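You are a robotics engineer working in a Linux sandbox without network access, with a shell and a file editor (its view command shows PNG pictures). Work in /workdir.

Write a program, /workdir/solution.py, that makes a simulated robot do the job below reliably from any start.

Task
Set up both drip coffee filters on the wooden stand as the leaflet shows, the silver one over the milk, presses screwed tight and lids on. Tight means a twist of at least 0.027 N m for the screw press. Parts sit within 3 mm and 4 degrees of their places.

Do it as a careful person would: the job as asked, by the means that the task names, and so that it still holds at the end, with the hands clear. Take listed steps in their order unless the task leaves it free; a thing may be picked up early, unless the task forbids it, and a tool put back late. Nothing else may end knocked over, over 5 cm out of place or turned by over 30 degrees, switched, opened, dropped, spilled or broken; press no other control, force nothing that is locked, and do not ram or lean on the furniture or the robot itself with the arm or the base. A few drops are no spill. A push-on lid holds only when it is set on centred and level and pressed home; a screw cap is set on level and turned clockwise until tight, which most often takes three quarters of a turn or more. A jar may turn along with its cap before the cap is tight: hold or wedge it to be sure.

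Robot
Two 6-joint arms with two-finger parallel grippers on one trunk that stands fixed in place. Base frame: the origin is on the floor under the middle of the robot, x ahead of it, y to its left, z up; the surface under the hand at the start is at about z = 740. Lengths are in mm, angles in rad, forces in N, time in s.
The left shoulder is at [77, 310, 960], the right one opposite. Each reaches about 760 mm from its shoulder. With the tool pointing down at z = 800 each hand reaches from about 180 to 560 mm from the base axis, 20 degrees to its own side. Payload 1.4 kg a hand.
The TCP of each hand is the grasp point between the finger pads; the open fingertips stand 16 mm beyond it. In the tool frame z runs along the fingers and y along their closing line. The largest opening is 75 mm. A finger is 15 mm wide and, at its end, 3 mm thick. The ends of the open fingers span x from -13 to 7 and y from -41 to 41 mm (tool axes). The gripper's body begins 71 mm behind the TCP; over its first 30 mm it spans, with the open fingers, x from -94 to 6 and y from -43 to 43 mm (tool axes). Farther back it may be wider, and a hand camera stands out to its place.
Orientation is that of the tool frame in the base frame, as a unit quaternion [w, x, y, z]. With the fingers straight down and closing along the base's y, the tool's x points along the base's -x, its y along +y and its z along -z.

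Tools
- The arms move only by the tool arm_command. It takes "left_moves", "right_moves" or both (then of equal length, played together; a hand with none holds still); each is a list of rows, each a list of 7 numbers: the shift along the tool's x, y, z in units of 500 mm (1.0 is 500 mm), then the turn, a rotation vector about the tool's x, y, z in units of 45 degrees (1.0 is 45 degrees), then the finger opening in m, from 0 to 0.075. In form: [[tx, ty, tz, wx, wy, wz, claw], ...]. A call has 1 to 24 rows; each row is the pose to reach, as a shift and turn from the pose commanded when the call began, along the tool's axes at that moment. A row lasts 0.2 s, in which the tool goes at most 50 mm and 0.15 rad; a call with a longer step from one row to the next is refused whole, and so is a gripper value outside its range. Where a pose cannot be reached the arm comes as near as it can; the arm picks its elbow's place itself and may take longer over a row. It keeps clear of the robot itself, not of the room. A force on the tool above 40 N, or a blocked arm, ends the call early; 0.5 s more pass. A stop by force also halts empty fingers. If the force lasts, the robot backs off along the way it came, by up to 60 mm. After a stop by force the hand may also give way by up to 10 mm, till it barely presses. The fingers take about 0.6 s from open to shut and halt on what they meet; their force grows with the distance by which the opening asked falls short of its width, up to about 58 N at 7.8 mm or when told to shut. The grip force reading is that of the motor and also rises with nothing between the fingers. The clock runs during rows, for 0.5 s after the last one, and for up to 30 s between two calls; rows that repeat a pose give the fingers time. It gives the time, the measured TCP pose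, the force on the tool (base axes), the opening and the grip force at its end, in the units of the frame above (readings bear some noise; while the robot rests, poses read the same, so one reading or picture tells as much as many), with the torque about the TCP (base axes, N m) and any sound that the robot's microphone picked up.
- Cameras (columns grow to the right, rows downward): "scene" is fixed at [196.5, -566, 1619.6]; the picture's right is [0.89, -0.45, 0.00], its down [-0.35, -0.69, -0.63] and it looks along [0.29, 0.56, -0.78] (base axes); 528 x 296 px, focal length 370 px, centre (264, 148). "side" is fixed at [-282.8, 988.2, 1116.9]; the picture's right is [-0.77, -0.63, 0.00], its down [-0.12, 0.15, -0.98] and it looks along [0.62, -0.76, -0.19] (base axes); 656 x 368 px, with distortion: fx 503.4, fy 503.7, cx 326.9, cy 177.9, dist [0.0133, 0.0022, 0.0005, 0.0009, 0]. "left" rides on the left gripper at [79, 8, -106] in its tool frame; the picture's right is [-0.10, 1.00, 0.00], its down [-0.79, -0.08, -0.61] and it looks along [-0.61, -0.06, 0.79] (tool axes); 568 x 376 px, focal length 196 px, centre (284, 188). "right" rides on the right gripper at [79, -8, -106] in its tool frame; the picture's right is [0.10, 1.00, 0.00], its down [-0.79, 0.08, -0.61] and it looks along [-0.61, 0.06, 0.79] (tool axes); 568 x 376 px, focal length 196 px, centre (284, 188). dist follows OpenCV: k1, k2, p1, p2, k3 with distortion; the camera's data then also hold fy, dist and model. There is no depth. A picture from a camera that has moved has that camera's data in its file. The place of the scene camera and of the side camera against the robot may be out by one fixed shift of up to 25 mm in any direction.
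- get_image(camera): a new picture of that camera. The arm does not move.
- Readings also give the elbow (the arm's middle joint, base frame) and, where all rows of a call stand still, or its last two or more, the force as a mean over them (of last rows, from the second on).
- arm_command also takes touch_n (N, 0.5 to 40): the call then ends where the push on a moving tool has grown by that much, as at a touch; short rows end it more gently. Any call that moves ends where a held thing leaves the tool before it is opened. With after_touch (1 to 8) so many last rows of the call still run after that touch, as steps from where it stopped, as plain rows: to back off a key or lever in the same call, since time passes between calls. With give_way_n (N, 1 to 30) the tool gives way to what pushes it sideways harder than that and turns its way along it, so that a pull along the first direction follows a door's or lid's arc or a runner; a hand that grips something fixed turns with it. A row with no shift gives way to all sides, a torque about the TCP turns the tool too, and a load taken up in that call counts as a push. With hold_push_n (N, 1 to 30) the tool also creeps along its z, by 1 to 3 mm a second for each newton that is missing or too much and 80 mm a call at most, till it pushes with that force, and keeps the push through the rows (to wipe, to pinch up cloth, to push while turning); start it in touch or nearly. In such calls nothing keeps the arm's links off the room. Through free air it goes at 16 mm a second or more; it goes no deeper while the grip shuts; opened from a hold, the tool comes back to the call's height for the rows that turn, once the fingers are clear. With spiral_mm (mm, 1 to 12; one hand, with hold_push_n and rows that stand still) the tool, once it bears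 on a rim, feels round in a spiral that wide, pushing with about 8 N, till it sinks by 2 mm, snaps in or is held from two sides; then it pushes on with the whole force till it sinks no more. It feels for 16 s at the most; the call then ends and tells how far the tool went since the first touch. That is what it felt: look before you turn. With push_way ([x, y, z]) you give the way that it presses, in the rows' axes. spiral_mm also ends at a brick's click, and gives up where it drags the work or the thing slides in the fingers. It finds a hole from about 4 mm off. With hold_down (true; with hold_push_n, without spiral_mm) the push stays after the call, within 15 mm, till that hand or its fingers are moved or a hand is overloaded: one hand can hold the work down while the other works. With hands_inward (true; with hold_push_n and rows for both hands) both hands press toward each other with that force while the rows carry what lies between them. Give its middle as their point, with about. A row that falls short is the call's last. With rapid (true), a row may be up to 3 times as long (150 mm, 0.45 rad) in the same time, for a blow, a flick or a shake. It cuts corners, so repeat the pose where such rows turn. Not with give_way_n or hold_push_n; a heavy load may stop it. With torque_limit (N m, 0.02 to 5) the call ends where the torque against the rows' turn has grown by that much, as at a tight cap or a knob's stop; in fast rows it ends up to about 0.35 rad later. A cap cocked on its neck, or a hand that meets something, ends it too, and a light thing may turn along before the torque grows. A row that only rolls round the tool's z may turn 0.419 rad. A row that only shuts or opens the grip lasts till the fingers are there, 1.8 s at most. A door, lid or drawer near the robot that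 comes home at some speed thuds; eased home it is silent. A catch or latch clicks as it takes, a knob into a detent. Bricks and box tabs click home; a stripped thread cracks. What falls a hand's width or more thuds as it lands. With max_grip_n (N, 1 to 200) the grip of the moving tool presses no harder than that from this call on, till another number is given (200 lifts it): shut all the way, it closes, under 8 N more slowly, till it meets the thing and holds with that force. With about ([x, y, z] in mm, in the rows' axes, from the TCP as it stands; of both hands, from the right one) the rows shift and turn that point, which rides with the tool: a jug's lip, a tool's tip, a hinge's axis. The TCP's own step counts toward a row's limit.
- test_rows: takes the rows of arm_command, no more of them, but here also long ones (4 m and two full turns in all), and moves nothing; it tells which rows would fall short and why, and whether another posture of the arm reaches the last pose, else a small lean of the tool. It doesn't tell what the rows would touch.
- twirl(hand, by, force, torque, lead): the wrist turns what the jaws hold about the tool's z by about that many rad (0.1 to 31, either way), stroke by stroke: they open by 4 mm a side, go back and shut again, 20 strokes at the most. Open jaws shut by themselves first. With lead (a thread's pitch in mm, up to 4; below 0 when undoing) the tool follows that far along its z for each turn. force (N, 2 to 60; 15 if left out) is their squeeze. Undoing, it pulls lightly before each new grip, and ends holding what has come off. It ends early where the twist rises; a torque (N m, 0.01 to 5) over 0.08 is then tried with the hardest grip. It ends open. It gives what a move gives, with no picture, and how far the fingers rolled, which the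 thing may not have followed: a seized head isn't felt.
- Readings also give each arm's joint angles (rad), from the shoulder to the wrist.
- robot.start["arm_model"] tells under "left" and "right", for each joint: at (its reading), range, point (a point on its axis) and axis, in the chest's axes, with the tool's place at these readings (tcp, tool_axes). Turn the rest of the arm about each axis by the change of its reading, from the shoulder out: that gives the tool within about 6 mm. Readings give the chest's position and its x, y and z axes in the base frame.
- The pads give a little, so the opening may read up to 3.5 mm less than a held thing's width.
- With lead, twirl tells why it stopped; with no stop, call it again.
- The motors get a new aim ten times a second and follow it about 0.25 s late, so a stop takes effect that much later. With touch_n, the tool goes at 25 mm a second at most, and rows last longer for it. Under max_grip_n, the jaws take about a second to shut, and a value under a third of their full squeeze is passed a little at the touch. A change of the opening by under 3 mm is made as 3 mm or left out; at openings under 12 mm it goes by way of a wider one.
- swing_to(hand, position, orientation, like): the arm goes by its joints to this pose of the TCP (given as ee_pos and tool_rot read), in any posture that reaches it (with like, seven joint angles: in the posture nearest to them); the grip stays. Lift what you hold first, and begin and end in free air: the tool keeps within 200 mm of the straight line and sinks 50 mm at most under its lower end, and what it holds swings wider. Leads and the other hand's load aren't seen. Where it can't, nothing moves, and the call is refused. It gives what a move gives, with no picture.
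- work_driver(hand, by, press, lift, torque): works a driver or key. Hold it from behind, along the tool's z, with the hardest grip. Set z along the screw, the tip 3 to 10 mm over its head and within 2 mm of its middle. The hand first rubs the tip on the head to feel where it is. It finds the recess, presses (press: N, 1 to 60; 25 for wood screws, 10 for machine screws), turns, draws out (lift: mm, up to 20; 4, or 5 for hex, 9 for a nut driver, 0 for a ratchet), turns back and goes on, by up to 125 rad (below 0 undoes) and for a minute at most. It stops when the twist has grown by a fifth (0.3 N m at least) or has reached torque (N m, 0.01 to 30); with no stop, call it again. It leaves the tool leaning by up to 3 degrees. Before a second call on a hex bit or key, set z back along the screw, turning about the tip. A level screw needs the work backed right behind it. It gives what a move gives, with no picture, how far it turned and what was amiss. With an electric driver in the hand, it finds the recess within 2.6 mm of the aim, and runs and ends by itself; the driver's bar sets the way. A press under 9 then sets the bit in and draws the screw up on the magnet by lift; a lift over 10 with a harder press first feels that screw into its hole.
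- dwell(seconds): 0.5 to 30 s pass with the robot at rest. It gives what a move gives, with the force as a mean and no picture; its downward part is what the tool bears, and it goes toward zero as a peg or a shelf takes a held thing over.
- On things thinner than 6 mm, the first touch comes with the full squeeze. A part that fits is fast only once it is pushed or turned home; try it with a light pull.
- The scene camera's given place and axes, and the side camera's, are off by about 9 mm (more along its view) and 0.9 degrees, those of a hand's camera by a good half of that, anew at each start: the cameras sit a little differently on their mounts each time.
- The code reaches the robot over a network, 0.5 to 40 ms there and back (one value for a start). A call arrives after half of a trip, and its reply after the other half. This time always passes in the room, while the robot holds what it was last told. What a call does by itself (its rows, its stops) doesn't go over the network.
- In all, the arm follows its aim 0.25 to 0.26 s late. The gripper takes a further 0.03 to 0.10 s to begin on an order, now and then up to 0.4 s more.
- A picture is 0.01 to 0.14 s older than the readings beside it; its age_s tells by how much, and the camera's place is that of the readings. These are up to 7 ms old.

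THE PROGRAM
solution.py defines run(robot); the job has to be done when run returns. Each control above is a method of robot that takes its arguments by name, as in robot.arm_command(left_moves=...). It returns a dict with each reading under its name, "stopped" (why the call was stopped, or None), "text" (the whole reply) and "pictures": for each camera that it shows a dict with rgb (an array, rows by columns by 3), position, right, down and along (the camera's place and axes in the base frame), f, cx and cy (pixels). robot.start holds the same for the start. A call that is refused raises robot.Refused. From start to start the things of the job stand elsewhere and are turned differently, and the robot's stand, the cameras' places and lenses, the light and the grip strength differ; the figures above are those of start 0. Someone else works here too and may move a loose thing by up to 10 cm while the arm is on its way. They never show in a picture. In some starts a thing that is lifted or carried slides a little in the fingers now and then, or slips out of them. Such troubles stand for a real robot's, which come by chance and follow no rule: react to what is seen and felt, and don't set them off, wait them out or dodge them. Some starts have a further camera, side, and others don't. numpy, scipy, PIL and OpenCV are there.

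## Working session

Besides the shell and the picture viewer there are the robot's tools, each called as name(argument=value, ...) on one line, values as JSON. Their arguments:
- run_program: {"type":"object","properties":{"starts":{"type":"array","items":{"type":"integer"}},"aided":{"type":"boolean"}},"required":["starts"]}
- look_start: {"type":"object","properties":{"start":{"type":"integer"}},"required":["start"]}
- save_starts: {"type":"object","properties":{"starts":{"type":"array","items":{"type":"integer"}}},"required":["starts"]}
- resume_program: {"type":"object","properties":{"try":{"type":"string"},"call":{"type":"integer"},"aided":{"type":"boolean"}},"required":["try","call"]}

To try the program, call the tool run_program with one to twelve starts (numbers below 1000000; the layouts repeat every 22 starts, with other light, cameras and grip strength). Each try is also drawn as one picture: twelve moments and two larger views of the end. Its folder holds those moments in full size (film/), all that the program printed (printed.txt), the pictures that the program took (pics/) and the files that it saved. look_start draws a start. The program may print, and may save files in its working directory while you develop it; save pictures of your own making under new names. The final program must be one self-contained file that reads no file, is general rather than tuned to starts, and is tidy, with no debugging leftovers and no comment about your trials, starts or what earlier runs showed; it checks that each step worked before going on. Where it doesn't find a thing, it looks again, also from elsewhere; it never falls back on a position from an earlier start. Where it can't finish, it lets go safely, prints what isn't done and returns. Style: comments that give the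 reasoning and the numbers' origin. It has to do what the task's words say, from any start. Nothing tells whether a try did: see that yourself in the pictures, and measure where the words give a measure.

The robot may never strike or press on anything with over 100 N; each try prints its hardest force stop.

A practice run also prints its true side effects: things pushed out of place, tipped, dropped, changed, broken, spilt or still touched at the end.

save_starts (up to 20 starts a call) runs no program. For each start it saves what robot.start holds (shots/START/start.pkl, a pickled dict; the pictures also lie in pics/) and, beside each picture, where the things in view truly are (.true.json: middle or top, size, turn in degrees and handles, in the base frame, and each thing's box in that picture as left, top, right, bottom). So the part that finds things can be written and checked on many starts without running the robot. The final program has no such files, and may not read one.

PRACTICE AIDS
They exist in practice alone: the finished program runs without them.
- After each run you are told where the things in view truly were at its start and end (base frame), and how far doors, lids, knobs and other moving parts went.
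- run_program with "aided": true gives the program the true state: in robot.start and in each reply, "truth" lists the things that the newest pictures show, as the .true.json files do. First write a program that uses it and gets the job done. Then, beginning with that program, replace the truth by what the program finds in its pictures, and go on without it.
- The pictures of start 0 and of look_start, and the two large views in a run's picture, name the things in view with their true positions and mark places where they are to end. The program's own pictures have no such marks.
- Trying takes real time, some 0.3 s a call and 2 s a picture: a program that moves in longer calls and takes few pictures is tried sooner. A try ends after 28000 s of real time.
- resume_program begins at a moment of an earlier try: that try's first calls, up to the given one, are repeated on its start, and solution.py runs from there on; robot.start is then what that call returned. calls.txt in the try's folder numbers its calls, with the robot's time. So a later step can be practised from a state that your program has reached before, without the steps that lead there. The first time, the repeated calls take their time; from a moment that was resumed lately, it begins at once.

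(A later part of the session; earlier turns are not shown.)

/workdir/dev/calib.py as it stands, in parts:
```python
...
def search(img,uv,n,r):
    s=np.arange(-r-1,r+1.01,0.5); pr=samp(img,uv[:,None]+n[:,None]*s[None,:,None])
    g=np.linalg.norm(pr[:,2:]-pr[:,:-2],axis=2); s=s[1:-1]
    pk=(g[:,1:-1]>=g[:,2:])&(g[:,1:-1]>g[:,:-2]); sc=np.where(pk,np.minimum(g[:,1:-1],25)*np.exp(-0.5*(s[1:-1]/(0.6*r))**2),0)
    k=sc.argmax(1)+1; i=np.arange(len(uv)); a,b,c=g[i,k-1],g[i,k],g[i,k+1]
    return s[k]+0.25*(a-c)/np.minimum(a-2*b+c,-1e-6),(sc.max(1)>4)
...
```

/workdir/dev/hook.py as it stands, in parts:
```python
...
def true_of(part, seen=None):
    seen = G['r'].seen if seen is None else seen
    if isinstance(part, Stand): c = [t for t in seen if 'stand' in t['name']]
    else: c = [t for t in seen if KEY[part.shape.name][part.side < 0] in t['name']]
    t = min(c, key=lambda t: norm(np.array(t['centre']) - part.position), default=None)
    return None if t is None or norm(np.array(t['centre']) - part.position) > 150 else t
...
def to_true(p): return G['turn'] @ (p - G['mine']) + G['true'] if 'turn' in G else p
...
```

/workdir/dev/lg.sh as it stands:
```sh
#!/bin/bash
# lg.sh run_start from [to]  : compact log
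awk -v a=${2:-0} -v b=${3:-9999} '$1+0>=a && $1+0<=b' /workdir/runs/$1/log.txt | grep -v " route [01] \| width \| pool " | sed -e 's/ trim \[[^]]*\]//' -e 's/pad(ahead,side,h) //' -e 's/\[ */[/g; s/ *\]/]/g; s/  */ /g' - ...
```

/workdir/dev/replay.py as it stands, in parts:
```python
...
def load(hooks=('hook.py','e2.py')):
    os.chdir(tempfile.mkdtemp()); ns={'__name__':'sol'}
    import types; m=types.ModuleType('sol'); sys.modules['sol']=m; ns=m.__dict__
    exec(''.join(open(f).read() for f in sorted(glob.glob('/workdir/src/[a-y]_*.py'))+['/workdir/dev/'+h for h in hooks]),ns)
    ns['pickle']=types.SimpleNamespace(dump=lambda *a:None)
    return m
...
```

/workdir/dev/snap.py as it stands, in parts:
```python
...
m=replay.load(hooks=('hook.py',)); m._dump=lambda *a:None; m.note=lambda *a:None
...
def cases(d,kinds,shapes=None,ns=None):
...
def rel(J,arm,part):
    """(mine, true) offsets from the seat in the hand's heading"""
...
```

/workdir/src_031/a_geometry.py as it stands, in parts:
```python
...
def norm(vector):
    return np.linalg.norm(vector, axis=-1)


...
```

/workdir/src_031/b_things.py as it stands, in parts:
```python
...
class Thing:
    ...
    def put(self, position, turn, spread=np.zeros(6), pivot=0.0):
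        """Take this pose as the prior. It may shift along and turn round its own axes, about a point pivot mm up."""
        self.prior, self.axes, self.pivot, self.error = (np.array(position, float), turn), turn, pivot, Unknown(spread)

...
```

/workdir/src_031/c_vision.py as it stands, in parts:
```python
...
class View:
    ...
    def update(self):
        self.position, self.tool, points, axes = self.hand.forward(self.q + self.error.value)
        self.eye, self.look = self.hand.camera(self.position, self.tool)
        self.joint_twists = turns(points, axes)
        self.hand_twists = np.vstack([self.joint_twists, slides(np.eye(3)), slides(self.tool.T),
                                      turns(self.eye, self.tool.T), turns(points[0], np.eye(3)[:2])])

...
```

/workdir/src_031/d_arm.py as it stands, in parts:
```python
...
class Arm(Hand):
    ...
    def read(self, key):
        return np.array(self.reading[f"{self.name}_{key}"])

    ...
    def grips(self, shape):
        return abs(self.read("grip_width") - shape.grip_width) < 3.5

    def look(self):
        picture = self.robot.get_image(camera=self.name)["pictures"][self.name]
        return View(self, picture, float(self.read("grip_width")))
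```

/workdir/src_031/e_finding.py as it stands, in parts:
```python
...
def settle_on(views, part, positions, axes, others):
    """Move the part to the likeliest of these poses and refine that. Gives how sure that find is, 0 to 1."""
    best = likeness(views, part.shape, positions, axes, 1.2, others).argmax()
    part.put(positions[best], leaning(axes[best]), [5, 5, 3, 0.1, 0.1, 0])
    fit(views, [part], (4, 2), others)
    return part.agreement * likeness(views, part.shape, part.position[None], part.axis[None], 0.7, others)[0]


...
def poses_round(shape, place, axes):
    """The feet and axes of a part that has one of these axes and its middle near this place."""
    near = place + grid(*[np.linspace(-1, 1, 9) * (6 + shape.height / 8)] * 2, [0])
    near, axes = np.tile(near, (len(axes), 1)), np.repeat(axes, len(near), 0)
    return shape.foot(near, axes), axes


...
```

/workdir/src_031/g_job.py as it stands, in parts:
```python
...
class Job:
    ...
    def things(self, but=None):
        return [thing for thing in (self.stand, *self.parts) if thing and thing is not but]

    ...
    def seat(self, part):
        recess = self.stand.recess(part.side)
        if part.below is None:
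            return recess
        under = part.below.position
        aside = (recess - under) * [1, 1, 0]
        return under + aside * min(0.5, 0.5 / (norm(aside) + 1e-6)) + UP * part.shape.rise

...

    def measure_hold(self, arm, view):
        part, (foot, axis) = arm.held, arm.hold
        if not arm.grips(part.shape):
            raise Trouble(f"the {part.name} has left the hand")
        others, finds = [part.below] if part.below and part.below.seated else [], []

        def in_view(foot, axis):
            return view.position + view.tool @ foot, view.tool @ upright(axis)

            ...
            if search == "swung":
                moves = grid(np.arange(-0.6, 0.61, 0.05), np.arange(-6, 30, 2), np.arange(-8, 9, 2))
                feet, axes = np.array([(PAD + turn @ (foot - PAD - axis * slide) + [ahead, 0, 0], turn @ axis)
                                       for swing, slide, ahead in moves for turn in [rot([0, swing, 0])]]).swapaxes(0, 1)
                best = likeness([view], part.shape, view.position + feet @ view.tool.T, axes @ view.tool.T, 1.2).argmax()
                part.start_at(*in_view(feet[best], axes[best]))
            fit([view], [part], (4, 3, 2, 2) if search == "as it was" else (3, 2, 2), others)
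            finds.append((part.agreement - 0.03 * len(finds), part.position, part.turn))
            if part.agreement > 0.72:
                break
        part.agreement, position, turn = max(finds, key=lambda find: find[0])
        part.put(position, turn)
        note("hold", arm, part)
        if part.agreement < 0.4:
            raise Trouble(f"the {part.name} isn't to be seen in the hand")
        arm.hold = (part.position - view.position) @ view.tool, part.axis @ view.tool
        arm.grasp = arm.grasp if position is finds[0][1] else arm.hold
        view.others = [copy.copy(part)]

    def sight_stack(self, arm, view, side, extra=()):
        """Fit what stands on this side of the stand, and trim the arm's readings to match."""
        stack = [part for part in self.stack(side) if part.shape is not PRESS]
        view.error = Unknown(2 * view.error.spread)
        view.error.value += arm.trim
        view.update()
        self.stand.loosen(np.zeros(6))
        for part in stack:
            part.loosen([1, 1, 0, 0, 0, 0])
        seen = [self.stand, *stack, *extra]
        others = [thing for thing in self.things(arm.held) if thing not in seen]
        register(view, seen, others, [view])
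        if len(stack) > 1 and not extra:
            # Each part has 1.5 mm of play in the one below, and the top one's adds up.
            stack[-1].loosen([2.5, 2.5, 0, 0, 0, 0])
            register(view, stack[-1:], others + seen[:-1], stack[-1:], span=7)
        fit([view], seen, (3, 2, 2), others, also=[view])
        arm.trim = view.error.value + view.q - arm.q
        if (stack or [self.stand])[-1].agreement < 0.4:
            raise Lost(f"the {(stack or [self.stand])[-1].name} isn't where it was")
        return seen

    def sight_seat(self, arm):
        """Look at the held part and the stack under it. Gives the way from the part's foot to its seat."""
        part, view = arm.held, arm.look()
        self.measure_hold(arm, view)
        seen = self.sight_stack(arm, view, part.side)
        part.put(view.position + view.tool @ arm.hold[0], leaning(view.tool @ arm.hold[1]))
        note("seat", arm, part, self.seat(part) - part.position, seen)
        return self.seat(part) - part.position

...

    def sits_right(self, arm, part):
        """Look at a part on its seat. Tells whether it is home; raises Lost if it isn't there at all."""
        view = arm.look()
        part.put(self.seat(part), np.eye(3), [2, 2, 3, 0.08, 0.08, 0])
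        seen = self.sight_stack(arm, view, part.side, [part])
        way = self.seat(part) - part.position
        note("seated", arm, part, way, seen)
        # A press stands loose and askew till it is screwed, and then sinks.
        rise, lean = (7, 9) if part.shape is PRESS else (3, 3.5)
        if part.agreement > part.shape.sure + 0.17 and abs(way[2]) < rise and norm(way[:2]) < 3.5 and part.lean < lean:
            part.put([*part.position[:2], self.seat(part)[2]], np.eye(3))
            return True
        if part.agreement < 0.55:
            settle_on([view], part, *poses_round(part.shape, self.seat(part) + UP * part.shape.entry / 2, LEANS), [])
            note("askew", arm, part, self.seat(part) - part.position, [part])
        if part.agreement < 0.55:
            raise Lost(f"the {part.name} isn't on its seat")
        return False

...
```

```bash
cd /workdir; grep -n "DROP\|LANDED\|SETBACK" runs/031_start63/log.txt | cut -c1-150; W=170 dev/lg.sh 031_start63 0 | grep -A400 "plan red lid\|plan silver lid" | grep "centre\|jaws\|pair\|seated\|askew\|SETBACK\|plan" | tail -42
```

```text
59:107 161s DROP red filter's saucer 11 21 [504.1 113.4 886.9]
60:107 161s SETBACK dropped
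84:167 258s LANDED [([498.0, 176.0, 760.0], 9)] True [498. 179. 756.] 0
100:187 312s SETBACK the fingers didn't come to the red filter's saucer
128:258 446s SETBACK the fingers didn't come to the red filter's saucer
156:329 580s SETBACK the fingers didn't come to the red filter's saucer
184:400 714s SETBACK the fingers didn't come to the red filter's saucer
212:471 848s SETBACK the fingers didn't come to the red filter's saucer
255:560 1013s DROP silver filter's saucer 7 27 [ 451.3 -203.3  903.4]
256:560 1013s SETBACK dropped
278:618 1098s LANDED [([452.0, -232.0, 756.0], 0)] True [ 453. -232.  757.] 0
288:629 1140s SETBACK the right arm was stopped: stopped in row 7 (right hand): the held thing left the tool; the commanded pose is now the measured o
344:730 1313s DROP red filter's chamber 14 31 [ 553.  -247.3  913.5]
345:730 1313s SETBACK dropped
366:788 1399s LANDED [([567.0, -287.0, 774.0], 0)] True [ 568. -287.  774.] 0
504:1064 1892s SETBACK the silver filter's press isn't where it was
681:1449 2519s SETBACK a stack isn't as it was left
705:1510 2606s SETBACK a stack isn't as it was left
1357 2374s seated rel [0.4 0.7 0.3] true [0. 0. 0.] t0.5/0 a 0.71 0.47 0.82 0.84 0.90 F [0.3 0.4 0.]
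1357 2374s pair [(0.7, 'right', array([-0.5, 0.9, 0.]), -0.82), (2.3, 'left', array([0.8, 0.6, 0.]), -0.77)]
1359 2376s centre [-2.4 1.2] across 2.3 true 2.1 (array([-3.5, 0.4]), 894.0, 0, (array([0., 0.]), 0))
1361 2378s jaws -2.3 -0.7 [-0.5 0.9 0.] 1.1
1369 2394s centre [-2.8 -0.] across -2.3 true -3.3 (array([-3.5, -0.6]), 894.0, 0, (array([0., 1.]), 0))
1371 2397s jaws 2.3 0.5 [0.8 0.6 0.] 0.9
1379 2412s centre [-1.6 0.8] across 1.5 true 1.3 (array([-3.5, -0.6]), 894.0, 0, (array([0., 1.]), 0))
1381 2415s jaws -1.5 -1.2 [-0.5 0.9 0.] 1.9
1383 2416s jaws -1.5 0.1 [-0.5 0.9 0.] 2.1
1391 2432s centre [-0.9 -1.8] across -1.7 true -2.4 (array([-2.5, -0.6]), 894.0, 0, (array([-1., 1.]), 0))
1393 2435s jaws 1.7 0.5 [0.8 0.6 0.] 0.9
1401 2450s centre [-0.9 0.1] across 0.5 true 0.8 (array([-2.5, -0.6]), 894.0, 0, (array([-1., 1.]), 0))
1401 2450s plan silver lid [(0.3, 'left', 30), (0.1, 'left', 30), (0.1, 'left', 30)]
1424 2482s seated rel [1.8 -0.7 1.8] true [0.4 -0.9 0.] t0.7/0 a 0.73 0.99 0.77 0.77 0.93 F [0. -0.1 0.3]
1424 2482s pair [(0.7, 'left', array([0.9, 0.4, 0.]), -0.91), (0.9, 'left', array([-0.4, 0.9, 0.]), -0.91)]
1426 2484s centre [2.8 -4.6] across 0.7 true 0.6 (array([2.5, -4.4]), 894.0, 0, (array([0., 1.]), 0))
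1428 2489s centre [3.5 -3.9] across -5.0 true -5.0 (array([2.5, -4.4]), 894.0, 0, (array([0., 1.]), 0))
1430 2492s jaws 5.0 1.3 [-0.4 0.9 0.] -1.5
1432 2493s jaws 5.0 -0.6 [-0.4 0.9 0.] -1.6
1439 2504s centre [1.6 -2.1] across 0.7 true 0.3 (array([0.5, -0.4]), 894.0, 0, (array([0., 0.]), 0))
1441 2508s centre [2. -0.1] across -0.9 true -0.6 (array([0.5, -0.4]), 894.0, 0, (array([0., 0.]), 0))
1447 2517s seated rel [1.7 -0.4 0.1] true [0. 0. 0.] t3.6/0 a 0.83 0.95 0.78 0.63 0.46 F [-0.8 0.7 -0.9]
1447 2517s askew rel [4.6 0.7 0.9] true [0. 0. 0.] t0.4/0 a 0.91 F [-0.8 0.7 -0.9]
1449 2519s seated rel [1.2 -0.4 0.5] true [1.4 -0.2 0.] t0.9/0 a 0.89 0.00 0.77 0.77 0.87 F [-1.8 0.9 0.2]
1449 2519s SETBACK a stack isn't as it was left
1496 2587s seated rel [1.6 1. 0.7] true [0. 0. 0.] t1.5/0 a 0.77 0.97 0.75 0.42 0.45 F [-1.6 0.7 -1.]
1496 2587s askew rel [3.2 2.8 1.4] true [0. 0. 0.] t0.3/0 a 0.92 F [-1.6 0.7 -1.]
1498 2590s seated rel [0.3 3.3 1.5] true [0. 0. 0.] t2.9/0 a 0.86 0.98 0.76 0.52 0.54 F [-1.8 1.3 0.4]
1498 2590s askew rel [0.9 4.5 1.5] true [0. 0. 0.] t0.9/0 a 0.92 F [-1.8 1.3 0.4]
1500 2593s seated rel [3.4 0.2 1.8] true [0. 0. 0.] t0.2/0 a 0.81 0.97 0.78 0.80 0.82 F [-1.2 0.4 -0.5]
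1502 2596s seated rel [1. -0.4 1.] true [1.4 -0.2 0.] t0.8/0 a 0.93 0.00 0.77 0.89 0.90 F [-0.9 -0.3 0.7]
1504 2598s seated rel [0.8 -1.3 0.3] true [0. 0. 0.] t0.9/0 a 0.79 0.97 0.77 0.53 0.38 F [-0.4 -0.4 -1.7]
1504 2598s askew rel [4. 1.4 1.3] true [0. 0. 0.] t1.0/0 a 0.91 F [-0.4 -0.4 -1.7]
1506 2600s seated rel [1.2 1.1 1.4] true [0. 0. 0.] t0.7/0 a 0.84 0.97 0.74 0.43 0.44 F [-2. 0.7 -1.4]
1506 2600s askew rel [2.9 3.1 1.7] true [0. 0. 0.] t0.9/0 a 0.92 F [-2. 0.7 -1.4]
1508 2603s seated rel [1.3 -0.7 2.3] true [0. 0. 0.] t1.9/0 a 0.83 0.95 0.77 0.80 0.58 F [-0.4 0.2 0.3]
1510 2606s seated rel [1.5 -0.4 0.9] true [1.4 -0.2 0.] t1.0/0 a 0.99 0.97 0.79 0.87 0.88 F [-1.6 -0.2 0.]
1510 2606s SETBACK a stack isn't as it was left
1557 2674s seated rel [1.9 0.5 2.6] true [0. 0. 0.] t1.1/0 a 0.75 0.96 0.77 0.79 0.69 F [-1.2 1.2 -2.1]
1559 2676s seated rel [1.5 -0.5 1.] true [1.4 -0.2 0.] t0.9/0 a 0.97 0.00 0.78 0.91 0.88 F [-1.1 0.8 0.1]
1561 2678s seated rel [2.2 0.5 2.7] true [0. 0. 0.] t1.0/0 a 0.75 0.97 0.74 0.78 0.76 F [0.3 0. -0.6]
1563 2679s seated rel [1.3 -0.4 0.8] true [1.4 -0.2 0.] t0.9/0 a 0.89 0.00 0.80 0.91 0.89 F [-0.6 0.1 0.7]
```

```bash
cd /workdir; for s in 68 69; do W=150 dev/lg.sh 031_start$s 0 | grep -A16 "DROP.* lid" | head -19; done
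```

```text
873 1299s DROP silver lid 2 32 [516.7 444.7 869.2]
873 1299s SETBACK dropped
875 1302s route -32 1
920 1363s stand 0.73
920 1363s route -52 1
922 1368s seated rel [1.1 -0.9 -0.2] true None t4.8/None a 0.74 0.90 0.78 0.90 0.51 F [-0.9 -1. -0.6]
922 1368s askew rel [-11.5 3.1 2.9] true None t14.7/None a 0.43 F [-0.9 -1. -0.6]
922 1368s route -46 1
923 1372s route -47 1
925 1377s seated rel [2.1 1.5 -2.5] true None t5.3/None a 0.97 0.00 0.77 0.83 0.53 F [0.5 -0.4 0.4]
925 1377s askew rel [5.6 5. 4.7] true None t15.3/None a 0.49 F [0.5 -0.4 0.4]
925 1377s route -46 1
926 1381s route -47 1
928 1386s seated rel [1.2 -1.8 -1.] true None t4.6/None a 0.70 0.77 0.77 0.92 0.56 F [-4.5 -1.7 -0.7]
928 1386s route -26 1
930 1388s seated rel [-0.4 0.3 2.5] true [0.5 0.8 0.] t1.0/0 a 0.73 0.84 0.85 0.89 F [1.1 0.1 -0.7]
930 1388s surveyed [-0.5 -0.2 0.] t0/0 [-0.7 -1.2 -0.] t0/0 [-0. 0.8 0.5] t0/0 [-0.1 -0.9 0.5] t0/0 [-0.1 -0.6 0.] t0/0 [-0.6 -1.8 -0.] t0/0 [115. 5.4
835 1400s DROP red lid 21 26 [439.1 15.9 946.4]
835 1400s SETBACK dropped
837 1402s route -16 1
882 1465s stand 0.68
882 1465s route -46 1
884 1469s seated rel [0.1 0.5 0.4] true [-0.4 0.9 -0.] t0.3/0 a 0.98 0.00 0.76 0.85 0.86 F [-0.3 0.5 0.5]
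884 1469s route -47 1
886 1471s seated rel [-0.6 -1.5 -0.8] true None t3.5/None a 0.69 0.68 0.80 0.54 0.46 F [-0.8 -0.9 0.1]
886 1471s askew rel [-9.1 2.3 2.7] true None t9.7/None a 0.43 F [-0.8 -0.9 0.1]
886 1471s route -47 1
888 1473s seated rel [0.3 -2.5 -1.] true None t6.4/None a 0.73 0.77 0.84 0.82 0.58 F [-1.9 -0.3 -0.9]
888 1473s route -47 1
890 1476s seated rel [-0.2 0.3 -2.] true None t5.0/None a 0.81 0.86 0.84 0.75 0.34 F [-1. 1.5 -0.8]
890 1476s askew rel [-2.4 3.2 1.9] true None t13.0/None a 0.48 F [-1. 1.5 -0.8]
890 1476s surveyed [-0.1 -0. 0.] t0/0 [-1.3 1.1 -0.] t0/0 [1.1 -1.2 0.5] t0/0 [-0.8 0.6 0.5] t0/0 [0.6 -0.9 0.] t0/0 [-0.6 0.5 -0.] t0/0 [114.1 25.5 -
890 1476s LANDED [([494.0, -96.0, 752.0], 0)] True [432. 40. 892.] 6
890 1476s plan red lid [(0.5, 'left', 30), (0.1, 'left', 35), (0.1, 'left', 30)]
```

```bash
cd /workdir; W=150 dev/lg.sh 031_start63 167 190; W=150 dev/lg.sh 031_start63 520 545 | head -22; grep -n "pool saucer" runs/031_start63/log.txt | head -8; cat dev/snap.py
```

```text
167 258s seated rel [0.4 -0.5 -0.4] true [-0.8 -0.3 -0.] t1.8/0 a 0.74 0.67 F [-1.4 -1. -0.7]
167 258s surveyed [-0.4 0.1 -0.] t0/0 [1.2 0.4 0.] t0/0 [0.4 -1. 0.9] t0/0 [1.2 1.4 -3.8] t0/9 [0.2 2.5 0.4] t0/0 [1.4 -1.9 0.4] t0/0 [0.5 2.1 0.4] t0
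167 258s LANDED [([498.0, 176.0, 760.0], 9)] True [498. 179. 756.] 0
167 258s plan red saucer [(3.2, 'left', 35), (2.1, 'left', 30), (0.1, 'right', 30)]
167 258s route -19 1
168 290s route -40 1
170 294s sight a0.60 [1.4 0.5 -4.7] t0/9
172 296s sight a0.59 [1.2 -0.3 -5.3] t0/9
174 298s sight a0.62 [1.6 -1.1 -6.] t1/10
174 298s grasp miss [-2.2 2.4 6.6]
177 301s sight a0.63 [0.9 -1.8 -6.4] t1/9
177 301s grasp miss [-1.9 1.9 6.3]
180 304s sight a0.57 [1.1 -2.1 -6.6] t1/9
180 304s grasp miss [2.6 1. 7.]
183 307s sight a0.56 [0.3 -2.5 -6.8] t1/9
183 307s grasp miss [2.7 0.7 7.1]
186 310s sight a0.58 [0.3 -2.6 -6.9] t1/10
186 310s grasp miss [3.2 -0.2 7.1]
187 312s SETBACK the fingers didn't come to the red saucer
188 314s route -8 1
520 922s route -19 1
522 926s seated rel [-0.1 -0.4 0.] true [-0.8 -0.3 0.] t0.4/0 a 0.76 0.71 F [-1.3 -0.2 -0.1]
522 926s surveyed [-1.5 1.1 0.] t0/0 [0.7 0.2 -0.] t0/0 [0.9 -0.8 1.] t0/0 [-0.3 0.6 0.] t8/9 [-0.7 3. 0.3] t0/0 [2.2 -1.3 0.4] t0/0 [-0.2 2.5 0.5] t0
522 926s plan red saucer [(3.8, 'left', 35), (2.1, 'left', 20), (0.1, 'right', 30)]
522 926s route -20 1
523 961s route -40 1
525 965s sight a0.82 [-0.9 0.9 0.5] t9/9
527 966s sight a0.77 [-1. 1.1 0.6] t9/9
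529 968s sight a0.76 [-1.1 1.2 0.7] t9/9
529 968s grasp miss [0.1 -0.4 1.1]
533 973s hold a0.79 [0.6 0. 16.5] tilt 35.2 -0.2 [-0.1 2.4 1.8] t9/9
533 973s route 4 27
535 978s hold a0.75 [0.8 0.9 16.6] tilt 35.1 -0.4 [0. 0.5 1.5] t0/0
535 978s seat rel [2.1 1.1 32.1] true [1.6 1.2 31.] t0.7/0 a 0.73 0.79 F [-1.1 1.2 -0.1]
537 980s hold a0.78 [0.5 0.9 16.7] tilt 34.8 -0.2 [-0.6 0.4 2.1] t0/1
537 980s seat rel [0.3 0.9 11.6] true [0.2 1.4 10.] t0.3/1 a 0.77 0.85 F [-0.3 0.8 0.5]
539 981s hold a0.81 [0.6 0.9 16.6] tilt 34.9 -0.3 [-0. -0. 1.8] t0/1
539 981s seat rel [-0.2 -0.7 11.1] true [-0.8 -0.6 9.] t0.2/1 a 0.79 0.87 F [-0.7 -0.1 -0.7]
541 983s hold a0.78 [0.6 0.9 16.7] tilt 34.9 -0.2 [-0.2 0.4 1.1] t0/0
541 983s seat rel [2. -0.6 1.2] true [1.4 -0.2 0.] t0.5/0 a 0.79 0.88 F [-0.7 0.7 1.5]
541 983s felt 1.0
545 988s seated rel [2.4 -0.4 1.4] true [1.4 -0.2 0.] t0.7/0 a 0.78 0.95 0.86 F [0.4 -0.5 -0.3]
1:44 60s pool saucer [0.73, 0.71, 0.31, 0.26] [-0.47, 0.73]
79:167 258s pool saucer [0.72, 0.54, 0.29, 0.28] [0.73, -0.45]
108:238 390s pool saucer [0.71, 0.54, 0.3, 0.28] [0.75, -0.47]
136:309 524s pool saucer [0.7, 0.54, 0.29, 0.29] [0.73, -0.44]
164:380 658s pool saucer [0.71, 0.54, 0.28, 0.27] [0.74, -0.46]
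192:451 792s pool saucer [0.7, 0.54, 0.29, 0.28] [0.74, -0.46]
220:522 926s pool saucer [0.71, 0.53, 0.29, 0.28] [0.74, -0.47]
273:618 1098s pool saucer [0.7, 0.29, 0.28, 0.25] [0.73]
"""cases(run, kinds) -> (name, n, J, arm, part, truth lookup); the job is in the state just before that look"""
import sys,pickle,numpy as np
sys.path.insert(0,'/workdir/dev')
import replay,vt
m=replay.load(hooks=('hook.py',)); m._dump=lambda *a:None; m.note=lambda *a:None
np.set_printoptions(precision=1,suppress=True,linewidth=190)
def cases(d,kinds,shapes=None,ns=None):
    C=vt.calls(d)
    class R:
        start=C[0][2]
        def get_image(s,camera): return C[s.n][2]
    r=R(); m.G['r']=r; J=m.Job(r)
    for name,n,ai,pi,S in vt.calls(f'/workdir/runs/{d}/snaps.pkl'):
        if name not in kinds or n>=len(C) or ns and n not in ns: continue
        J.stand=m.Stand([0,0],0); J.clutter=[m.Box([0,0],0,c['half'],c['top']) for c in S['clutter']]
        for t,s in zip([J.stand]+J.parts+J.clutter,[S['stand']]+S['parts']+S['clutter']):
            t.put(s['position'],s['turn'],np.zeros(6)); t.__dict__.update({k:s[k] for k in ('seated','tight','may_be_seated') if k in s})
        for a,s in zip(J.arms,S['arms']):
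            a.error.value[:]=s['value']; a.__dict__.update({k:v for k,v in s.items() if k!='value'}); a.grasp=s.get('grasp',s['hold']); a.held=None if s['held'] is None else J.parts[s['held']]
            a.reading=next(C[i][2] for i in range(n,-1,-1) if C[i][0]!='get_image')
        m.G.update(S['gauge']); r.n=n; r.seen=[t for t in C[n][2].get('truth',[]) if 'size' in t]
        arm=J.arms[ai]; part=arm.held if pi is None else J.parts[pi]
        if shapes is None or part.shape.name in shapes: yield name,n,J,arm,part
def rel(J,arm,part):
    """(mine, true) offsets from the seat in the hand's heading"""
    t=m.true_of(part); u=m.true_of(part.below or J.stand); Y=m.rot(m.UP*np.arctan2(-arm.pose[1][0,1],arm.pose[1][1,1]))
    mine=(part.position-(part.below.position if part.below else J.stand.recess(part.side)))*[1,1,0]@Y+m.UP*(part.position[2]-J.seat(part)[2])
    if not(t and u): return mine,None
    c=np.array(u['centre'],float)
    if part.below is None:
        d=m.rot(m.UP*np.radians(u['yaw']))[:,0]*60; c=min(c+d,c-d,key=lambda p:m.norm(p[:2]-t['centre'][:2]))
    return mine,(np.array(t['centre'])-c)*[1,1,0]@Y+m.UP*(t['centre'][2]-part.shape.height/2-J.seat(part)[2])
```

```bash
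cd /workdir; grep  "DROP\|LANDED\|SETBACK" runs/031_start64/log.txt | cut -c1-200 | head -12; W=160 dev/lg.sh 031_start64 0 | grep -B22 -A3 "SETBACK the red saucer didn" | head -40
```

```text
113 157s DROP red filter's saucer 5 21 [466.5 233.8 882.9]
113 157s SETBACK dropped
170 233s LANDED [([450.0, 247.0, 756.0], 0)] True [465. 243. 757.] 0
207 308s SETBACK the red filter's saucer didn't go into its seat
211 320s SETBACK the left arm was stopped: stopped in row 20 (left hand): the force on the tool passed its limit at 46 N (the readings are from after the stop); the commanded pose is now the measured 
351 554s DROP silver filter's saucer 16 19 [466.2  45.  886.7]
351 554s SETBACK dropped
497 789s LANDED [([458.0, 30.0, 841.0], 0)] False [470.  50. 836.] 0
497 789s SETBACK the silver filter's saucer wasn't found
640 1032s SETBACK the silver filter's saucer wasn't found
783 1275s SETBACK the silver filter's saucer wasn't found
926 1511s SETBACK the silver filter's saucer wasn't found
180 272s route 3 8
182 277s hold a0.72 [-1.1 -0.3 16.] tilt 44.8 0.3 [-0.9 1.9 2.2] t1/1
182 277s seat rel [-0.2 1.9 30.1] true [0.3 1.4 29.] t1.7/1 a 0.80 0.75 F [-2.4 1.5 -0.1]
184 279s hold a0.74 [-1.4 -0.6 15.8] tilt 46.4 -0.2 [-2. 3.5 11.2] t15/1
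184 279s seat rel [-2.6 0.8 20.8] true [1.4 -0.4 10.] t15.1/1 a 0.79 0.59 F [-1.1 0.5 -0.4]
186 280s hold a0.85 [1. -1.3 6.3] tilt 61.7 -0.2 [-2.2 3.9 10.7] t16/1
186 280s seat rel [-1. 0.9 20.9] true [3.6 -0.2 11.] t16.7/1 a 0.79 0.63 F [-1.2 0.7 -0.7]
188 283s hold a0.70 [1.1 -1.5 7.9] tilt 63.9 -0.2 [-1.8 4.5 11.7] t10/4
188 283s seat rel [9.4 0.6 17.8] true [11.7 -0. 3.] t10.1/4 a 0.80 0.43 F [-1.7 0.4 3.4]
188 283s felt 13.4
191 287s hold a0.65 [0.9 -1.5 5.2] tilt 60.4 -0.5 [-3.8 4.7 10.1] t1/16
191 287s seat rel [8.2 -0.4 24.8] true [12.2 -0.9 2.] t1.4/16 a 0.52 0.78 F [0.7 -0.7 3.9]
194 290s hold a0.71 [1. -1.4 6.2] tilt 61.6 -0.3 [-3.6 5.1 8.5] t0/16
194 290s seat rel [8.4 -0.3 23.8] true [12.2 -0.9 2.] t0.3/16 a 0.51 0.80 F [-0.8 1.8 11.7]
197 293s hold a0.76 [1. -1.5 7.4] tilt 63.1 -0.5 [-3.6 5.8 6.9] t1/19
197 293s seat rel [7.5 -0.7 29.6] true [11.3 -1.4 7.] t1.7/19 a 0.52 0.81 F [-2.9 0.7 13.7]
200 296s hold a0.75 [1. -1.3 8.2] tilt 64.3 -0.2 [-0.6 1.4 0.3] t19/20
200 296s seat rel [15.5 -0.5 26.] true [11.7 -0.1 8.] t20.0/20 a 0.58 0.80 F [-3.8 2.7 14.6]
203 303s hold a0.71 [-2.3 -0.4 15.8] tilt 47.2 -0.2 [0.2 1.8 0.7] t0/1
203 303s seat rel [13.1 0.4 6.7] true [12.5 0.5 6.] t0.7/1 a 0.78 0.74 F [-1.8 0.8 3.4]
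206 306s hold a0.76 [-2.5 -0.4 15.3] tilt 48.9 -0.1 [-1.4 1.3 2.] t3/3
206 306s seat rel [4.4 2.3 6.6] true [4.3 2.5 3.] t3.8/3 a 0.71 0.74 F [0.7 -0.7 2.5]
207 308s SETBACK the red saucer didn't go into its seat
208 309s spot 2.4 (array([390., -80., 740.]), array([0., 0., 1.]))
208 309s route 2 8
210 315s hold a0.58 [-1.9 -0.5 15.] tilt 46.5 -0.2 [-0.7 1.3 12.] t21/5
```

```bash
cd /workdir; cat > dev/t53.py <<'E'
import re,glob,sys
tot=0
for d in sorted(glob.glob('/workdir/runs/02[78]_*')+glob.glob('/workdir/runs/03[1-9]_*')):
    part='';prev=None; bad=[]; sw=[]
    for l in open(d+'/log.txt'):
        w=l.split()
        if len(w)>2 and w[2]=='plan': part=w[3][0]+w[5][:3]
        if len(w)>2 and w[2]=='hold':
            tot+=1; m=re.search(r'a([\d.]+).*tilt (\S+) \S+ \[(.*)\] t(\d+)/(\d+)',l)
            if not m: continue
            e=[float(x) for x in m[3].split()]; a,t,tt=float(m[1]),int(m[4]),int(m[5])
            if abs(t-tt)>5: bad.append(f'{w[0]}{part}:a{a}t{t}/{tt}')
            elif tt>5 and prev is not None and prev[0]==part and prev[1]<3: sw.append(f'{w[0]}{part}:a{a}t{t}/{tt}')
            prev=part,tt
    if bad or sw: print(d[-11:],'BAD',*bad[:5],'| TRUE SWING',*sw[:4])
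print(tot)
E
python3 dev/t53.py
```

```text
027_start34 BAD | TRUE SWING 550spre:a0.68t2/7
027_start44 BAD 317rgla:a0.68t0/7 319rgla:a0.7t0/7 321rgla:a0.57t0/6 | TRUE SWING
027_start46 BAD 1074slid:a0.73t0/7 1076slid:a0.73t0/6 | TRUE SWING
027_start49 BAD 86rgla:a0.74t0/6 91rgla:a0.74t0/6 93rgla:a0.69t0/6 | TRUE SWING
028_start51 BAD 125rgla:a0.66t7/0 | TRUE SWING
028_start52 BAD 94sgla:a0.75t8/0 | TRUE SWING
028_start53 BAD 61rgla:a0.73t8/0 | TRUE SWING 182scha:a0.75t2/7 208scha:a0.77t2/6
028_start57 BAD 120ssau:a0.59t10/1 122ssau:a0.58t12/1 124ssau:a0.56t12/1 126ssau:a0.56t12/1 128ssau:a0.55t12/1 | TRUE SWING
031_start60 BAD | TRUE SWING 124rgla:a0.73t20/19
031_start62 BAD | TRUE SWING 802rlid:a0.92t20/20
031_start63 BAD 1339rlid:a0.79t1/7 | TRUE SWING 533rsau:a0.79t9/9
031_start64 BAD 184rsau:a0.74t15/1 186rsau:a0.85t16/1 188rsau:a0.7t10/4 191rsau:a0.65t1/16 194rsau:a0.71t0/16 | TRUE SWING
031_start67 BAD 62sgla:a0.71t8/1 | TRUE SWING
031_start68 BAD 69sgla:a0.67t7/1 | TRUE SWING 72sgla:a0.71t2/6
1448
```

```bash
cd /workdir; cat > dev/t54.py <<'E'
"""all three hold searches on the recorded seat looks; and true / false parts on seats"""
import sys,re; sys.path.insert(0,'/workdir/dev')
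from snap import *
import inspect,textwrap,copy
src=open('/workdir/src/g_job.py').read(); s=src[src.index('    def measure_hold'):src.index('    def sight_stack')]
s=s.replace('if part.agreement > 0.72:','REC.append((part.agreement,part.points_seen,part.position,part.axis))\n            if False:').replace('if part.agreement < 0.4','if False')
m.REC=[]; exec(textwrap.dedent(s),m.__dict__)
out=[]
for d in sys.argv[2:]:
    for name,n,J,arm,part in cases(d,('sight_seat','sits_right')):
        try:
            v=arm.look()
            if name=='sight_seat':
                if not arm.grips(part.shape): continue
                g=arm.grasp; h=arm.hold; m.REC.clear(); m.measure_hold(J,arm,v); t=m.true_of(part)
                if t: out.append(dict(kind='hold',run=d,n=n,shape=part.shape.name,tilt=t['tilt'],finds=[dict(a=a,pts=k,lean=np.degrees(np.arccos(ax[2])),err=m.to_true(p+ax*part.shape.height/2)-t['centre'],swing=np.degrees(np.arccos(min(1,(ax@v.tool)@g[1]))),slide=((p+ax*part.shape.grip_height)-v.position)@v.tool-(g[0]+g[1]*part.shape.grip_height)) for a,k,p,ax in m.REC]))
        except m.Trouble as e: pass
pickle.dump(out,open(sys.argv[1],'wb'))
E
A=$(ls runs | grep -E '^02[678]|^031' ); time (OMP_NUM_THREADS=1 python3 dev/t54.py /tmp/h1.pkl $(echo $A | cut -d' ' -f1-20) & OMP_NUM_THREADS=1 python3 dev/t54.py /tmp/h2.pkl $(echo $A | cut -d' ' -f21-); wait) > /tmp/o.txt 2>&1; tail -5 /tmp/o.txt
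```

```text
real	1m21.998s
user	2m33.114s
sys	0m5.525s
```

```bash
cd /workdir; cat > dev/t55.py <<'E'
import pickle,numpy as np
np.set_printoptions(precision=2,suppress=True,linewidth=190)
D=pickle.load(open('/tmp/h1.pkl','rb'))+pickle.load(open('/tmp/h2.pkl','rb'))
print(len(D))
def e(d,f): return max(abs(f['lean']-d['tilt'])/2,np.linalg.norm(f['err'])/2)
for sh in ('glass','saucer','chamber','press','lid'):
    S=[d for d in D if d['shape']==sh]; print(sh,len(S),'a0',np.percentile([d['finds'][0]['a'] for d in S],[1,10,50]))
    k=0
    for d in S:
        F=d['finds']; j=int(np.argmax([f['a']-.03*i for i,f in enumerate(F)]))
        if j and F[0]['a']<=.72 and (F[j]['swing']>3 or np.linalg.norm(F[j]['err']-F[0]['err'])>2):
            k+=1
            if k<13: print('  ',d['run'][1:3],d['run'][-2:],d['n'],'true t',d['tilt'],*['| a%.2f t%.0f sw%.0f e%.0f'%(f['a'],f['lean'],f['swing'],np.linalg.norm(f['err'])) for f in (F[0],F[j])],'j',j)
    print('   changed',k)
E
python3 dev/t55.py
```

```text
1579
glass 416 a0 [0.53 0.62 0.75]
   26 32 71 true t 1 | a0.67 t1 sw0 e3 | a0.75 t5 sw4 e8 j 2
   26 33 58 true t 1 | a0.62 t3 sw2 e4 | a0.74 t8 sw7 e7 j 2
   26 36 79 true t 1 | a0.67 t2 sw2 e4 | a0.82 t4 sw3 e3 j 2
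   26 37 69 true t 1 | a0.57 t0 sw0 e3 | a0.65 t1 sw1 e9 j 2
   26 37 92 true t 1 | a0.63 t1 sw0 e3 | a0.85 t11 sw11 e7 j 2
   26 37 108 true t 4 | a0.65 t2 sw1 e5 | a0.81 t3 sw2 e2 j 2
   26 39 57 true t 2 | a0.60 t0 sw1 e4 | a0.77 t4 sw4 e4 j 2
   26 40 74 true t 2 | a0.60 t1 sw0 e3 | a0.69 t1 sw0 e6 j 2
   27 34 98 true t 1 | a0.64 t0 sw0 e3 | a0.71 t1 sw1 e8 j 2
   27 38 91 true t 2 | a0.65 t1 sw0 e3 | a0.70 t3 sw3 e9 j 1
   27 41 132 true t 0 | a0.65 t1 sw0 e2 | a0.71 t2 sw1 e7 j 2
   27 42 63 true t 1 | a0.64 t1 sw1 e4 | a0.71 t0 sw0 e10 j 2
   changed 38
saucer 322 a0 [0.56 0.66 0.77]
   28 57 120 true t 1 | a0.57 t0 sw1 e3 | a0.65 t11 sw10 e11 j 2
   28 57 135 true t 2 | a0.54 t0 sw2 e13 | a0.70 t0 sw2 e5 j 2
   31 64 184 true t 1 | a0.71 t0 sw2 e2 | a0.80 t15 sw17 e12 j 2
   31 64 200 true t 20 | a0.58 t3 sw2 e10 | a0.81 t20 sw15 e2 j 2
   changed 4
chamber 302 a0 [0.52 0.75 0.86]
   26 33 162 true t 1 | a0.69 t1 sw0 e2 | a0.79 t6 sw6 e6 j 2
   26 33 167 true t 7 | a0.62 t1 sw0 e5 | a0.82 t3 sw3 e3 j 1
   26 33 171 true t 8 | a0.66 t4 sw1 e1 | a0.81 t2 sw1 e5 j 1
   26 33 174 true t 11 | a0.63 t2 sw2 e5 | a0.77 t1 sw1 e2 j 1
   26 33 185 true t 15 | a0.58 t2 sw2 e2 | a0.83 t14 sw14 e4 j 2
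   26 33 187 true t 15 | a0.65 t2 sw4 e6 | a0.82 t14 sw16 e3 j 2
   27 41 194 true t 0 | a0.44 t1 sw1 e6 | a0.91 t1 sw1 e2 j 1
   27 47 268 true t 2 | a0.52 t2 sw2 e8 | a0.83 t2 sw2 e4 j 1
   28 53 179 true t 1 | a0.65 t1 sw2 e3 | a0.81 t7 sw6 e8 j 2
   28 53 182 true t 7 | a0.64 t1 sw1 e10 | a0.78 t2 sw2 e4 j 1
   28 53 184 true t 8 | a0.67 t2 sw3 e6 | a0.74 t4 sw3 e2 j 1
   28 53 186 true t 9 | a0.63 t2 sw2 e3 | a0.75 t9 sw12 e4 j 2
   changed 17
press 241 a0 [0.68 0.76 0.85]
   27 45 526 true t 3 | a0.68 t1 sw0 e4 | a0.84 t4 sw4 e2 j 1
   28 53 505 true t 1 | a0.68 t1 sw3 e2 | a0.78 t1 sw2 e2 j 1
   28 54 213 true t 1 | a0.71 t0 sw0 e3 | a0.81 t24 sw24 e14 j 2
   changed 3
lid 298 a0 [0.68 0.78 0.87]
   26 35 723 true t 8 | a0.69 t3 sw1 e1 | a0.87 t7 sw8 e3 j 2
   changed 1
```

```bash
cd /workdir; cat > dev/t55.py <<'E'
import pickle,numpy as np
D=pickle.load(open('/tmp/h1.pkl','rb'))+pickle.load(open('/tmp/h2.pkl','rb'))
def bad(d,f): return abs(f['lean']-d['tilt'])>5.5 or np.linalg.norm(f['err'])>7
for m1,m2,stop in ((.03,.06,.72),(.06,.12,.72),(.1,.13,.72),(.12,.15,.72),(.12,.18,.72),(.15,.2,.72),(.1,.13,.66),(1,1,0)):
    o=[]
    for sh in ('glass','saucer','chamber','press','lid'):
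        worse=better=0
        for d in [d for d in D if d['shape']==sh]:
            F=d['finds']; k=next((i for i,f in enumerate(F) if f['a']>stop),2)
            j=int(np.argmax([f['a']-mm for f,mm in zip(F[:k+1],(0,m1,m2))]))
            worse+=bad(d,F[j]) and not bad(d,F[0]); better+=bad(d,F[0]) and not bad(d,F[j])
        o.append(f'{sh} -{worse} +{better}')
    print(m1,m2,stop,*o)
E
python3 dev/t55.py
```

```text
0.03 0.06 0.72 glass -19 +4 saucer -2 +2 chamber -3 +8 press -0 +0 lid -0 +0
0.06 0.12 0.72 glass -4 +2 saucer -0 +1 chamber -3 +7 press -0 +0 lid -0 +0
0.1 0.13 0.72 glass -4 +1 saucer -0 +2 chamber -2 +6 press -0 +0 lid -0 +0
0.12 0.15 0.72 glass -4 +1 saucer -0 +2 chamber -2 +6 press -0 +0 lid -0 +0
0.12 0.18 0.72 glass -1 +1 saucer -0 +1 chamber -1 +5 press -0 +0 lid -0 +0
0.15 0.2 0.72 glass -1 +1 saucer -0 +1 chamber -1 +4 press -0 +0 lid -0 +0
0.1 0.13 0.66 glass -4 +1 saucer -0 +2 chamber -1 +5 press -0 +0 lid -0 +0
1 1 0 glass -0 +0 saucer -0 +0 chamber -0 +0 press -0 +0 lid -0 +0
```

```bash
cd /workdir; cat > dev/t56.py <<'E'
"""true / absent parts on seats"""
import sys,re; sys.path.insert(0,'/workdir/dev')
from snap import *
out=[]
def test(J,arm,v,part,what,t):
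    v.error.value[:]=0; trim=arm.trim.copy(); keep=[(p,p.position,p.turn) for p in J.things()]
    part.put(J.seat(part),np.eye(3),[2,2,3,.08,.08,0])
    try: J.sight_stack(arm,v,part.side,[part]); lost=False
    except m.Lost: lost=True
    r=dict(run=d,n=n,shape=part.shape.name,what=what,lost=lost,a=part.agreement,way=J.seat(part)-part.position,lean=part.lean,t=t)
    r['s']=m.settle_on([v],part,*m.poses_round(part.shape,J.seat(part)+m.UP*part.shape.entry/2,m.LEANS),[])
    r.update(a2=part.agreement,way2=J.seat(part)-part.position,lean2=part.lean); out.append(r)
    arm.trim=trim
    for p,a,b in keep: p.put(a,b)
for d in sys.argv[2:]:
    for name,n,J,arm,part in cases(d,('sits_right',)):
        v=arm.look(); part.put(J.seat(part),np.eye(3)); tr=rel(J,arm,part)[1]; t=m.true_of(part)
        home=tr is not None and m.norm(tr[:2])<4 and abs(tr[2])<(7 if part.shape is m.PRESS else 2.5) and t['tilt']<(9 if part.shape is m.PRESS else 3)
        away=tr is None or m.norm(tr[:2])>45
        if tr is None and t is not None: continue
        part.seated=False; test(J,arm,v,part,'home' if home else 'away' if away else 'askew',t and (tr,t['tilt']))
        i=J.parts.index(part)+2
        if home and i<10 and not J.parts[i].may_be_seated:
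            part.seated=True; test(J,arm,v,J.parts[i],'away',None)
pickle.dump(out,open(sys.argv[1],'wb'))
E
A=$(ls runs | grep -E '^02[678]|^031' ); time (OMP_NUM_THREADS=1 python3 dev/t56.py /tmp/s1.pkl $(echo $A | cut -d' ' -f1-22) & OMP_NUM_THREADS=1 python3 dev/t56.py /tmp/s2.pkl $(echo $A | cut -d' ' -f23-); wait) > /tmp/o.txt 2>&1; tail -5 /tmp/o.txt
cat > dev/t57.py <<'E'
import pickle,numpy as np
np.set_printoptions(precision=2,suppress=True,linewidth=190)
D=pickle.load(open('/tmp/s1.pkl','rb'))+pickle.load(open('/tmp/s2.pkl','rb'))
for sh in ('glass','saucer','chamber','press','lid'):
  for w in ('home','away','askew'):
    S=[d for d in D if d['shape']==sh and d['what']==w and not d['lost']]
    if not S: continue
    q=[0,3,15,50] if w=='home' else [50,85,97,100]
    if w!='askew': print(sh,w,len(S),'a',np.percentile([d['a'] for d in S],q),'a2',np.percentile([d['a2'] for d in S],q),'max',np.percentile([max(d['a'],d['a2']) for d in S],q),'s',np.percentile([d['s'] for d in S],q))
    else:
        for d in S[:6]: print('   askew',d['run'],d['n'],d['t'],'%.2f'%d['a'],d['way'].round(),round(d['lean']),'%.2f'%d['a2'],d['way2'].round(),round(d['lean2']))
E
python3 dev/t57.py
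```

```text
real	0m52.314s
user	1m29.282s
sys	0m3.766s
glass home 168 a [0.48 0.54 0.59 0.71] a2 [0.36 0.38 0.42 0.5 ] max [0.48 0.54 0.59 0.72] s [0.2  0.21 0.25 0.3 ]
glass away 71 a [0.2  0.54 0.61 0.73] a2 [0.32 0.48 0.52 0.57] max [0.32 0.54 0.61 0.73] s [0.13 0.31 0.35 0.4 ]
   askew 026_start38 558 (array([-21.85,  -7.38,   7.  ]), 37) 0.45 [ 1. -1.  0.] 1 0.41 [ 6. 11. -3.] 16
   askew 026_start38 560 (array([-30.07, -14.88,   1.  ]), 64) 0.40 [-0.  1.  0.] 2 0.38 [-18.  -6.  -5.] 16
   askew 026_start38 562 (array([-33.49,   2.11,   1.  ]), 64) 0.22 [0. 0. 0.] 1 0.39 [-16. -10.  -5.] 15
   askew 026_start38 709 (array([-29.64, -14.11,  -0.  ]), 66) 0.96 [ 0. -1.  0.] 1 0.37 [-26.  -0.  -7.] 17
   askew 026_start38 856 (array([-29.64, -14.12,  -0.  ]), 66) 0.38 [ 0. -1. -0.] 0 0.37 [-24.  -4.  -6.] 17
   askew 026_start38 858 (array([-29.65, -14.09,  -0.  ]), 66) 0.36 [ 0. -1. -0.] 1 0.35 [-20.  -5.  -6.] 17
saucer home 124 a [0.67 0.72 0.77 0.82] a2 [0.65 0.7  0.77 0.82] max [0.69 0.72 0.78 0.82] s [0.39 0.52 0.59 0.66]
saucer away 269 a [0.28 0.34 0.75 0.78] a2 [0.34 0.39 0.75 0.78] max [0.34 0.39 0.75 0.78] s [0.14 0.18 0.57 0.61]
   askew 031_start64 400 (array([ 14.68, -20.33,   5.5 ]), 0) 0.43 [-1.  1.  2.] 2 0.45 [ 0.  8. -4.] 17
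   askew 031_start64 402 (array([ 22.95, -10.12,   5.5 ]), 0) 0.50 [0. 2. 2.] 2 0.46 [-3. 11. -2.] 16
   askew 031_start64 404 (array([  2.68, -24.94,   5.5 ]), 0) 0.38 [-1. -0.  0.] 3 0.45 [ 7. 10. -4.] 16
   askew 031_start64 543 (array([ 14.67, -20.34,   5.5 ]), 0) 0.41 [-0. -0.  1.] 2 0.47 [-2.  8. -3.] 18
   askew 031_start64 545 (array([ 22.9 , -10.22,   5.5 ]), 0) 0.48 [0. 1. 2.] 1 0.48 [-5. 11. -2.] 17
   askew 031_start64 547 (array([  2.72, -24.93,   5.5 ]), 0) 0.37 [-0.  0.  1.] 1 0.44 [ 6. 10. -4.] 16
chamber home 142 a [0.51 0.57 0.8  0.88] a2 [0.38 0.48 0.57 0.71] max [0.51 0.58 0.8  0.88] s [0.24 0.34 0.42 0.55]
chamber away 154 a [0.32 0.4  0.47 0.53] a2 [0.4  0.46 0.53 0.64] max [0.4  0.48 0.53 0.64] s [0.2  0.25 0.31 0.32]
   askew 026_start38 848 (array([-20.52,  -0.26,  67.35]), 7) 0.39 [ 1. -0.  1.] 1 0.40 [ 2.  3. -5.] 4
   askew 026_start38 997 (array([-18.07,  -3.36,  65.61]), 9) 0.37 [ 1. -1. -0.] 3 0.43 [ 6. -1. -5.] 4
   askew 026_start38 999 (array([-17.41,  -1.4 ,  65.61]), 9) 0.43 [ 1. -1. -0.] 1 0.50 [ 7. -4. -5.] 1
   askew 026_start38 1001 (array([-19.1 ,  -0.21,  65.61]), 9) 0.40 [ 1. -0.  0.] 2 0.43 [ 2.  2. -5.] 4
   askew 026_start38 1150 (array([-16.89,  -2.59,  63.39]), 12) 0.34 [ 1. -1.  0.] 2 0.50 [ 6. -1. -6.] 4
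   askew 026_start38 1152 (array([-15.81,   0.12,  63.39]), 12) 0.40 [ 1. -1.  1.] 1 0.50 [ 8. -3. -5.] 1
press home 65 a [0.64 0.68 0.74 0.82] a2 [0.28 0.3  0.33 0.42] max [0.64 0.68 0.74 0.82] s [0.08 0.09 0.11 0.18]
press away 133 a [0.15 0.22 0.31 0.41] a2 [0.37 0.43 0.47 0.49] max [0.37 0.43 0.47 0.49] s [0.13 0.16 0.18 0.2 ]
lid home 138 a [0.38 0.55 0.8  0.88] a2 [0.76 0.8  0.83 0.88] max [0.76 0.8  0.84 0.89] s [0.52 0.6  0.66 0.75]
lid away 116 a [0.42 0.55 0.59 0.64] a2 [0.43 0.5  0.57 0.67] max [0.45 0.56 0.59 0.67] s [0.2  0.26 0.31 0.48]
```

```bash
cd /workdir; python3 - <<'E'
import pickle,numpy as np
D=pickle.load(open('/tmp/s1.pkl','rb'))+pickle.load(open('/tmp/s2.pkl','rb'))
for sh,lim in (('glass',.35),('saucer',.5)):
    S=[d for d in D if d['shape']==sh and d['what']=='away' and not d['lost'] and d['a']>lim]
    print(sh,len(S)); print(*['%s:%d:%.2f:%s'%(d['run'][1:3]+'_'+d['run'][-2:],d['n'],d['a'],'-' if d['t'] is None else np.round(d['t'][0])) for d in S[:40]])
S=[d for d in D if d['shape']=='lid' and d['what']=='home']
print(np.percentile([abs(d['way2'][2]) for d in S],[50,90,100]),np.percentile([np.linalg.norm(d['way2'][:2]) for d in S],[50,90,100]),np.percentile([d['lean2'] for d in S],[50,90,100]))
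S=[d for d in D if d['shape']=='saucer' and d['what']=='home']
print(np.percentile([abs(d['way2'][2]) for d in S],[50,90,100]),np.percentile([np.linalg.norm(d['way2'][:2]) for d in S],[50,90,100]),np.percentile([d['lean2'] for d in S],[50,90,100]))
E
```

```text
glass 14
31_67:205:0.59:- 31_67:348:0.59:- 31_67:491:0.54:- 31_67:634:0.61:- 31_67:777:0.53:- 31_67:920:0.62:- 31_67:1063:0.55:- 31_67:1206:0.53:- 31_67:1349:0.59:- 31_67:1492:0.60:- 31_67:1635:0.73:- 31_67:1778:0.60:- 31_67:1921:0.55:- 31_67:2064:0.53:-
saucer 14
31_67:197:0.75:- 31_67:340:0.76:- 31_67:483:0.72:- 31_67:626:0.78:- 31_67:769:0.75:- 31_67:912:0.76:- 31_67:1055:0.77:- 31_67:1198:0.75:- 31_67:1341:0.77:- 31_67:1484:0.76:- 31_67:1627:0.71:- 31_67:1770:0.75:- 31_67:1913:0.73:- 31_67:2056:0.76:-
[1.39778375 2.21853693 3.47930902] [1.5865946  3.6189458  5.52794785] [0.78252876 1.23341136 1.66851242]
[1.01052991 1.98551191 2.73964866] [1.42584837 2.1378051  3.71246218] [0.56128938 1.25594004 2.04315204]
```

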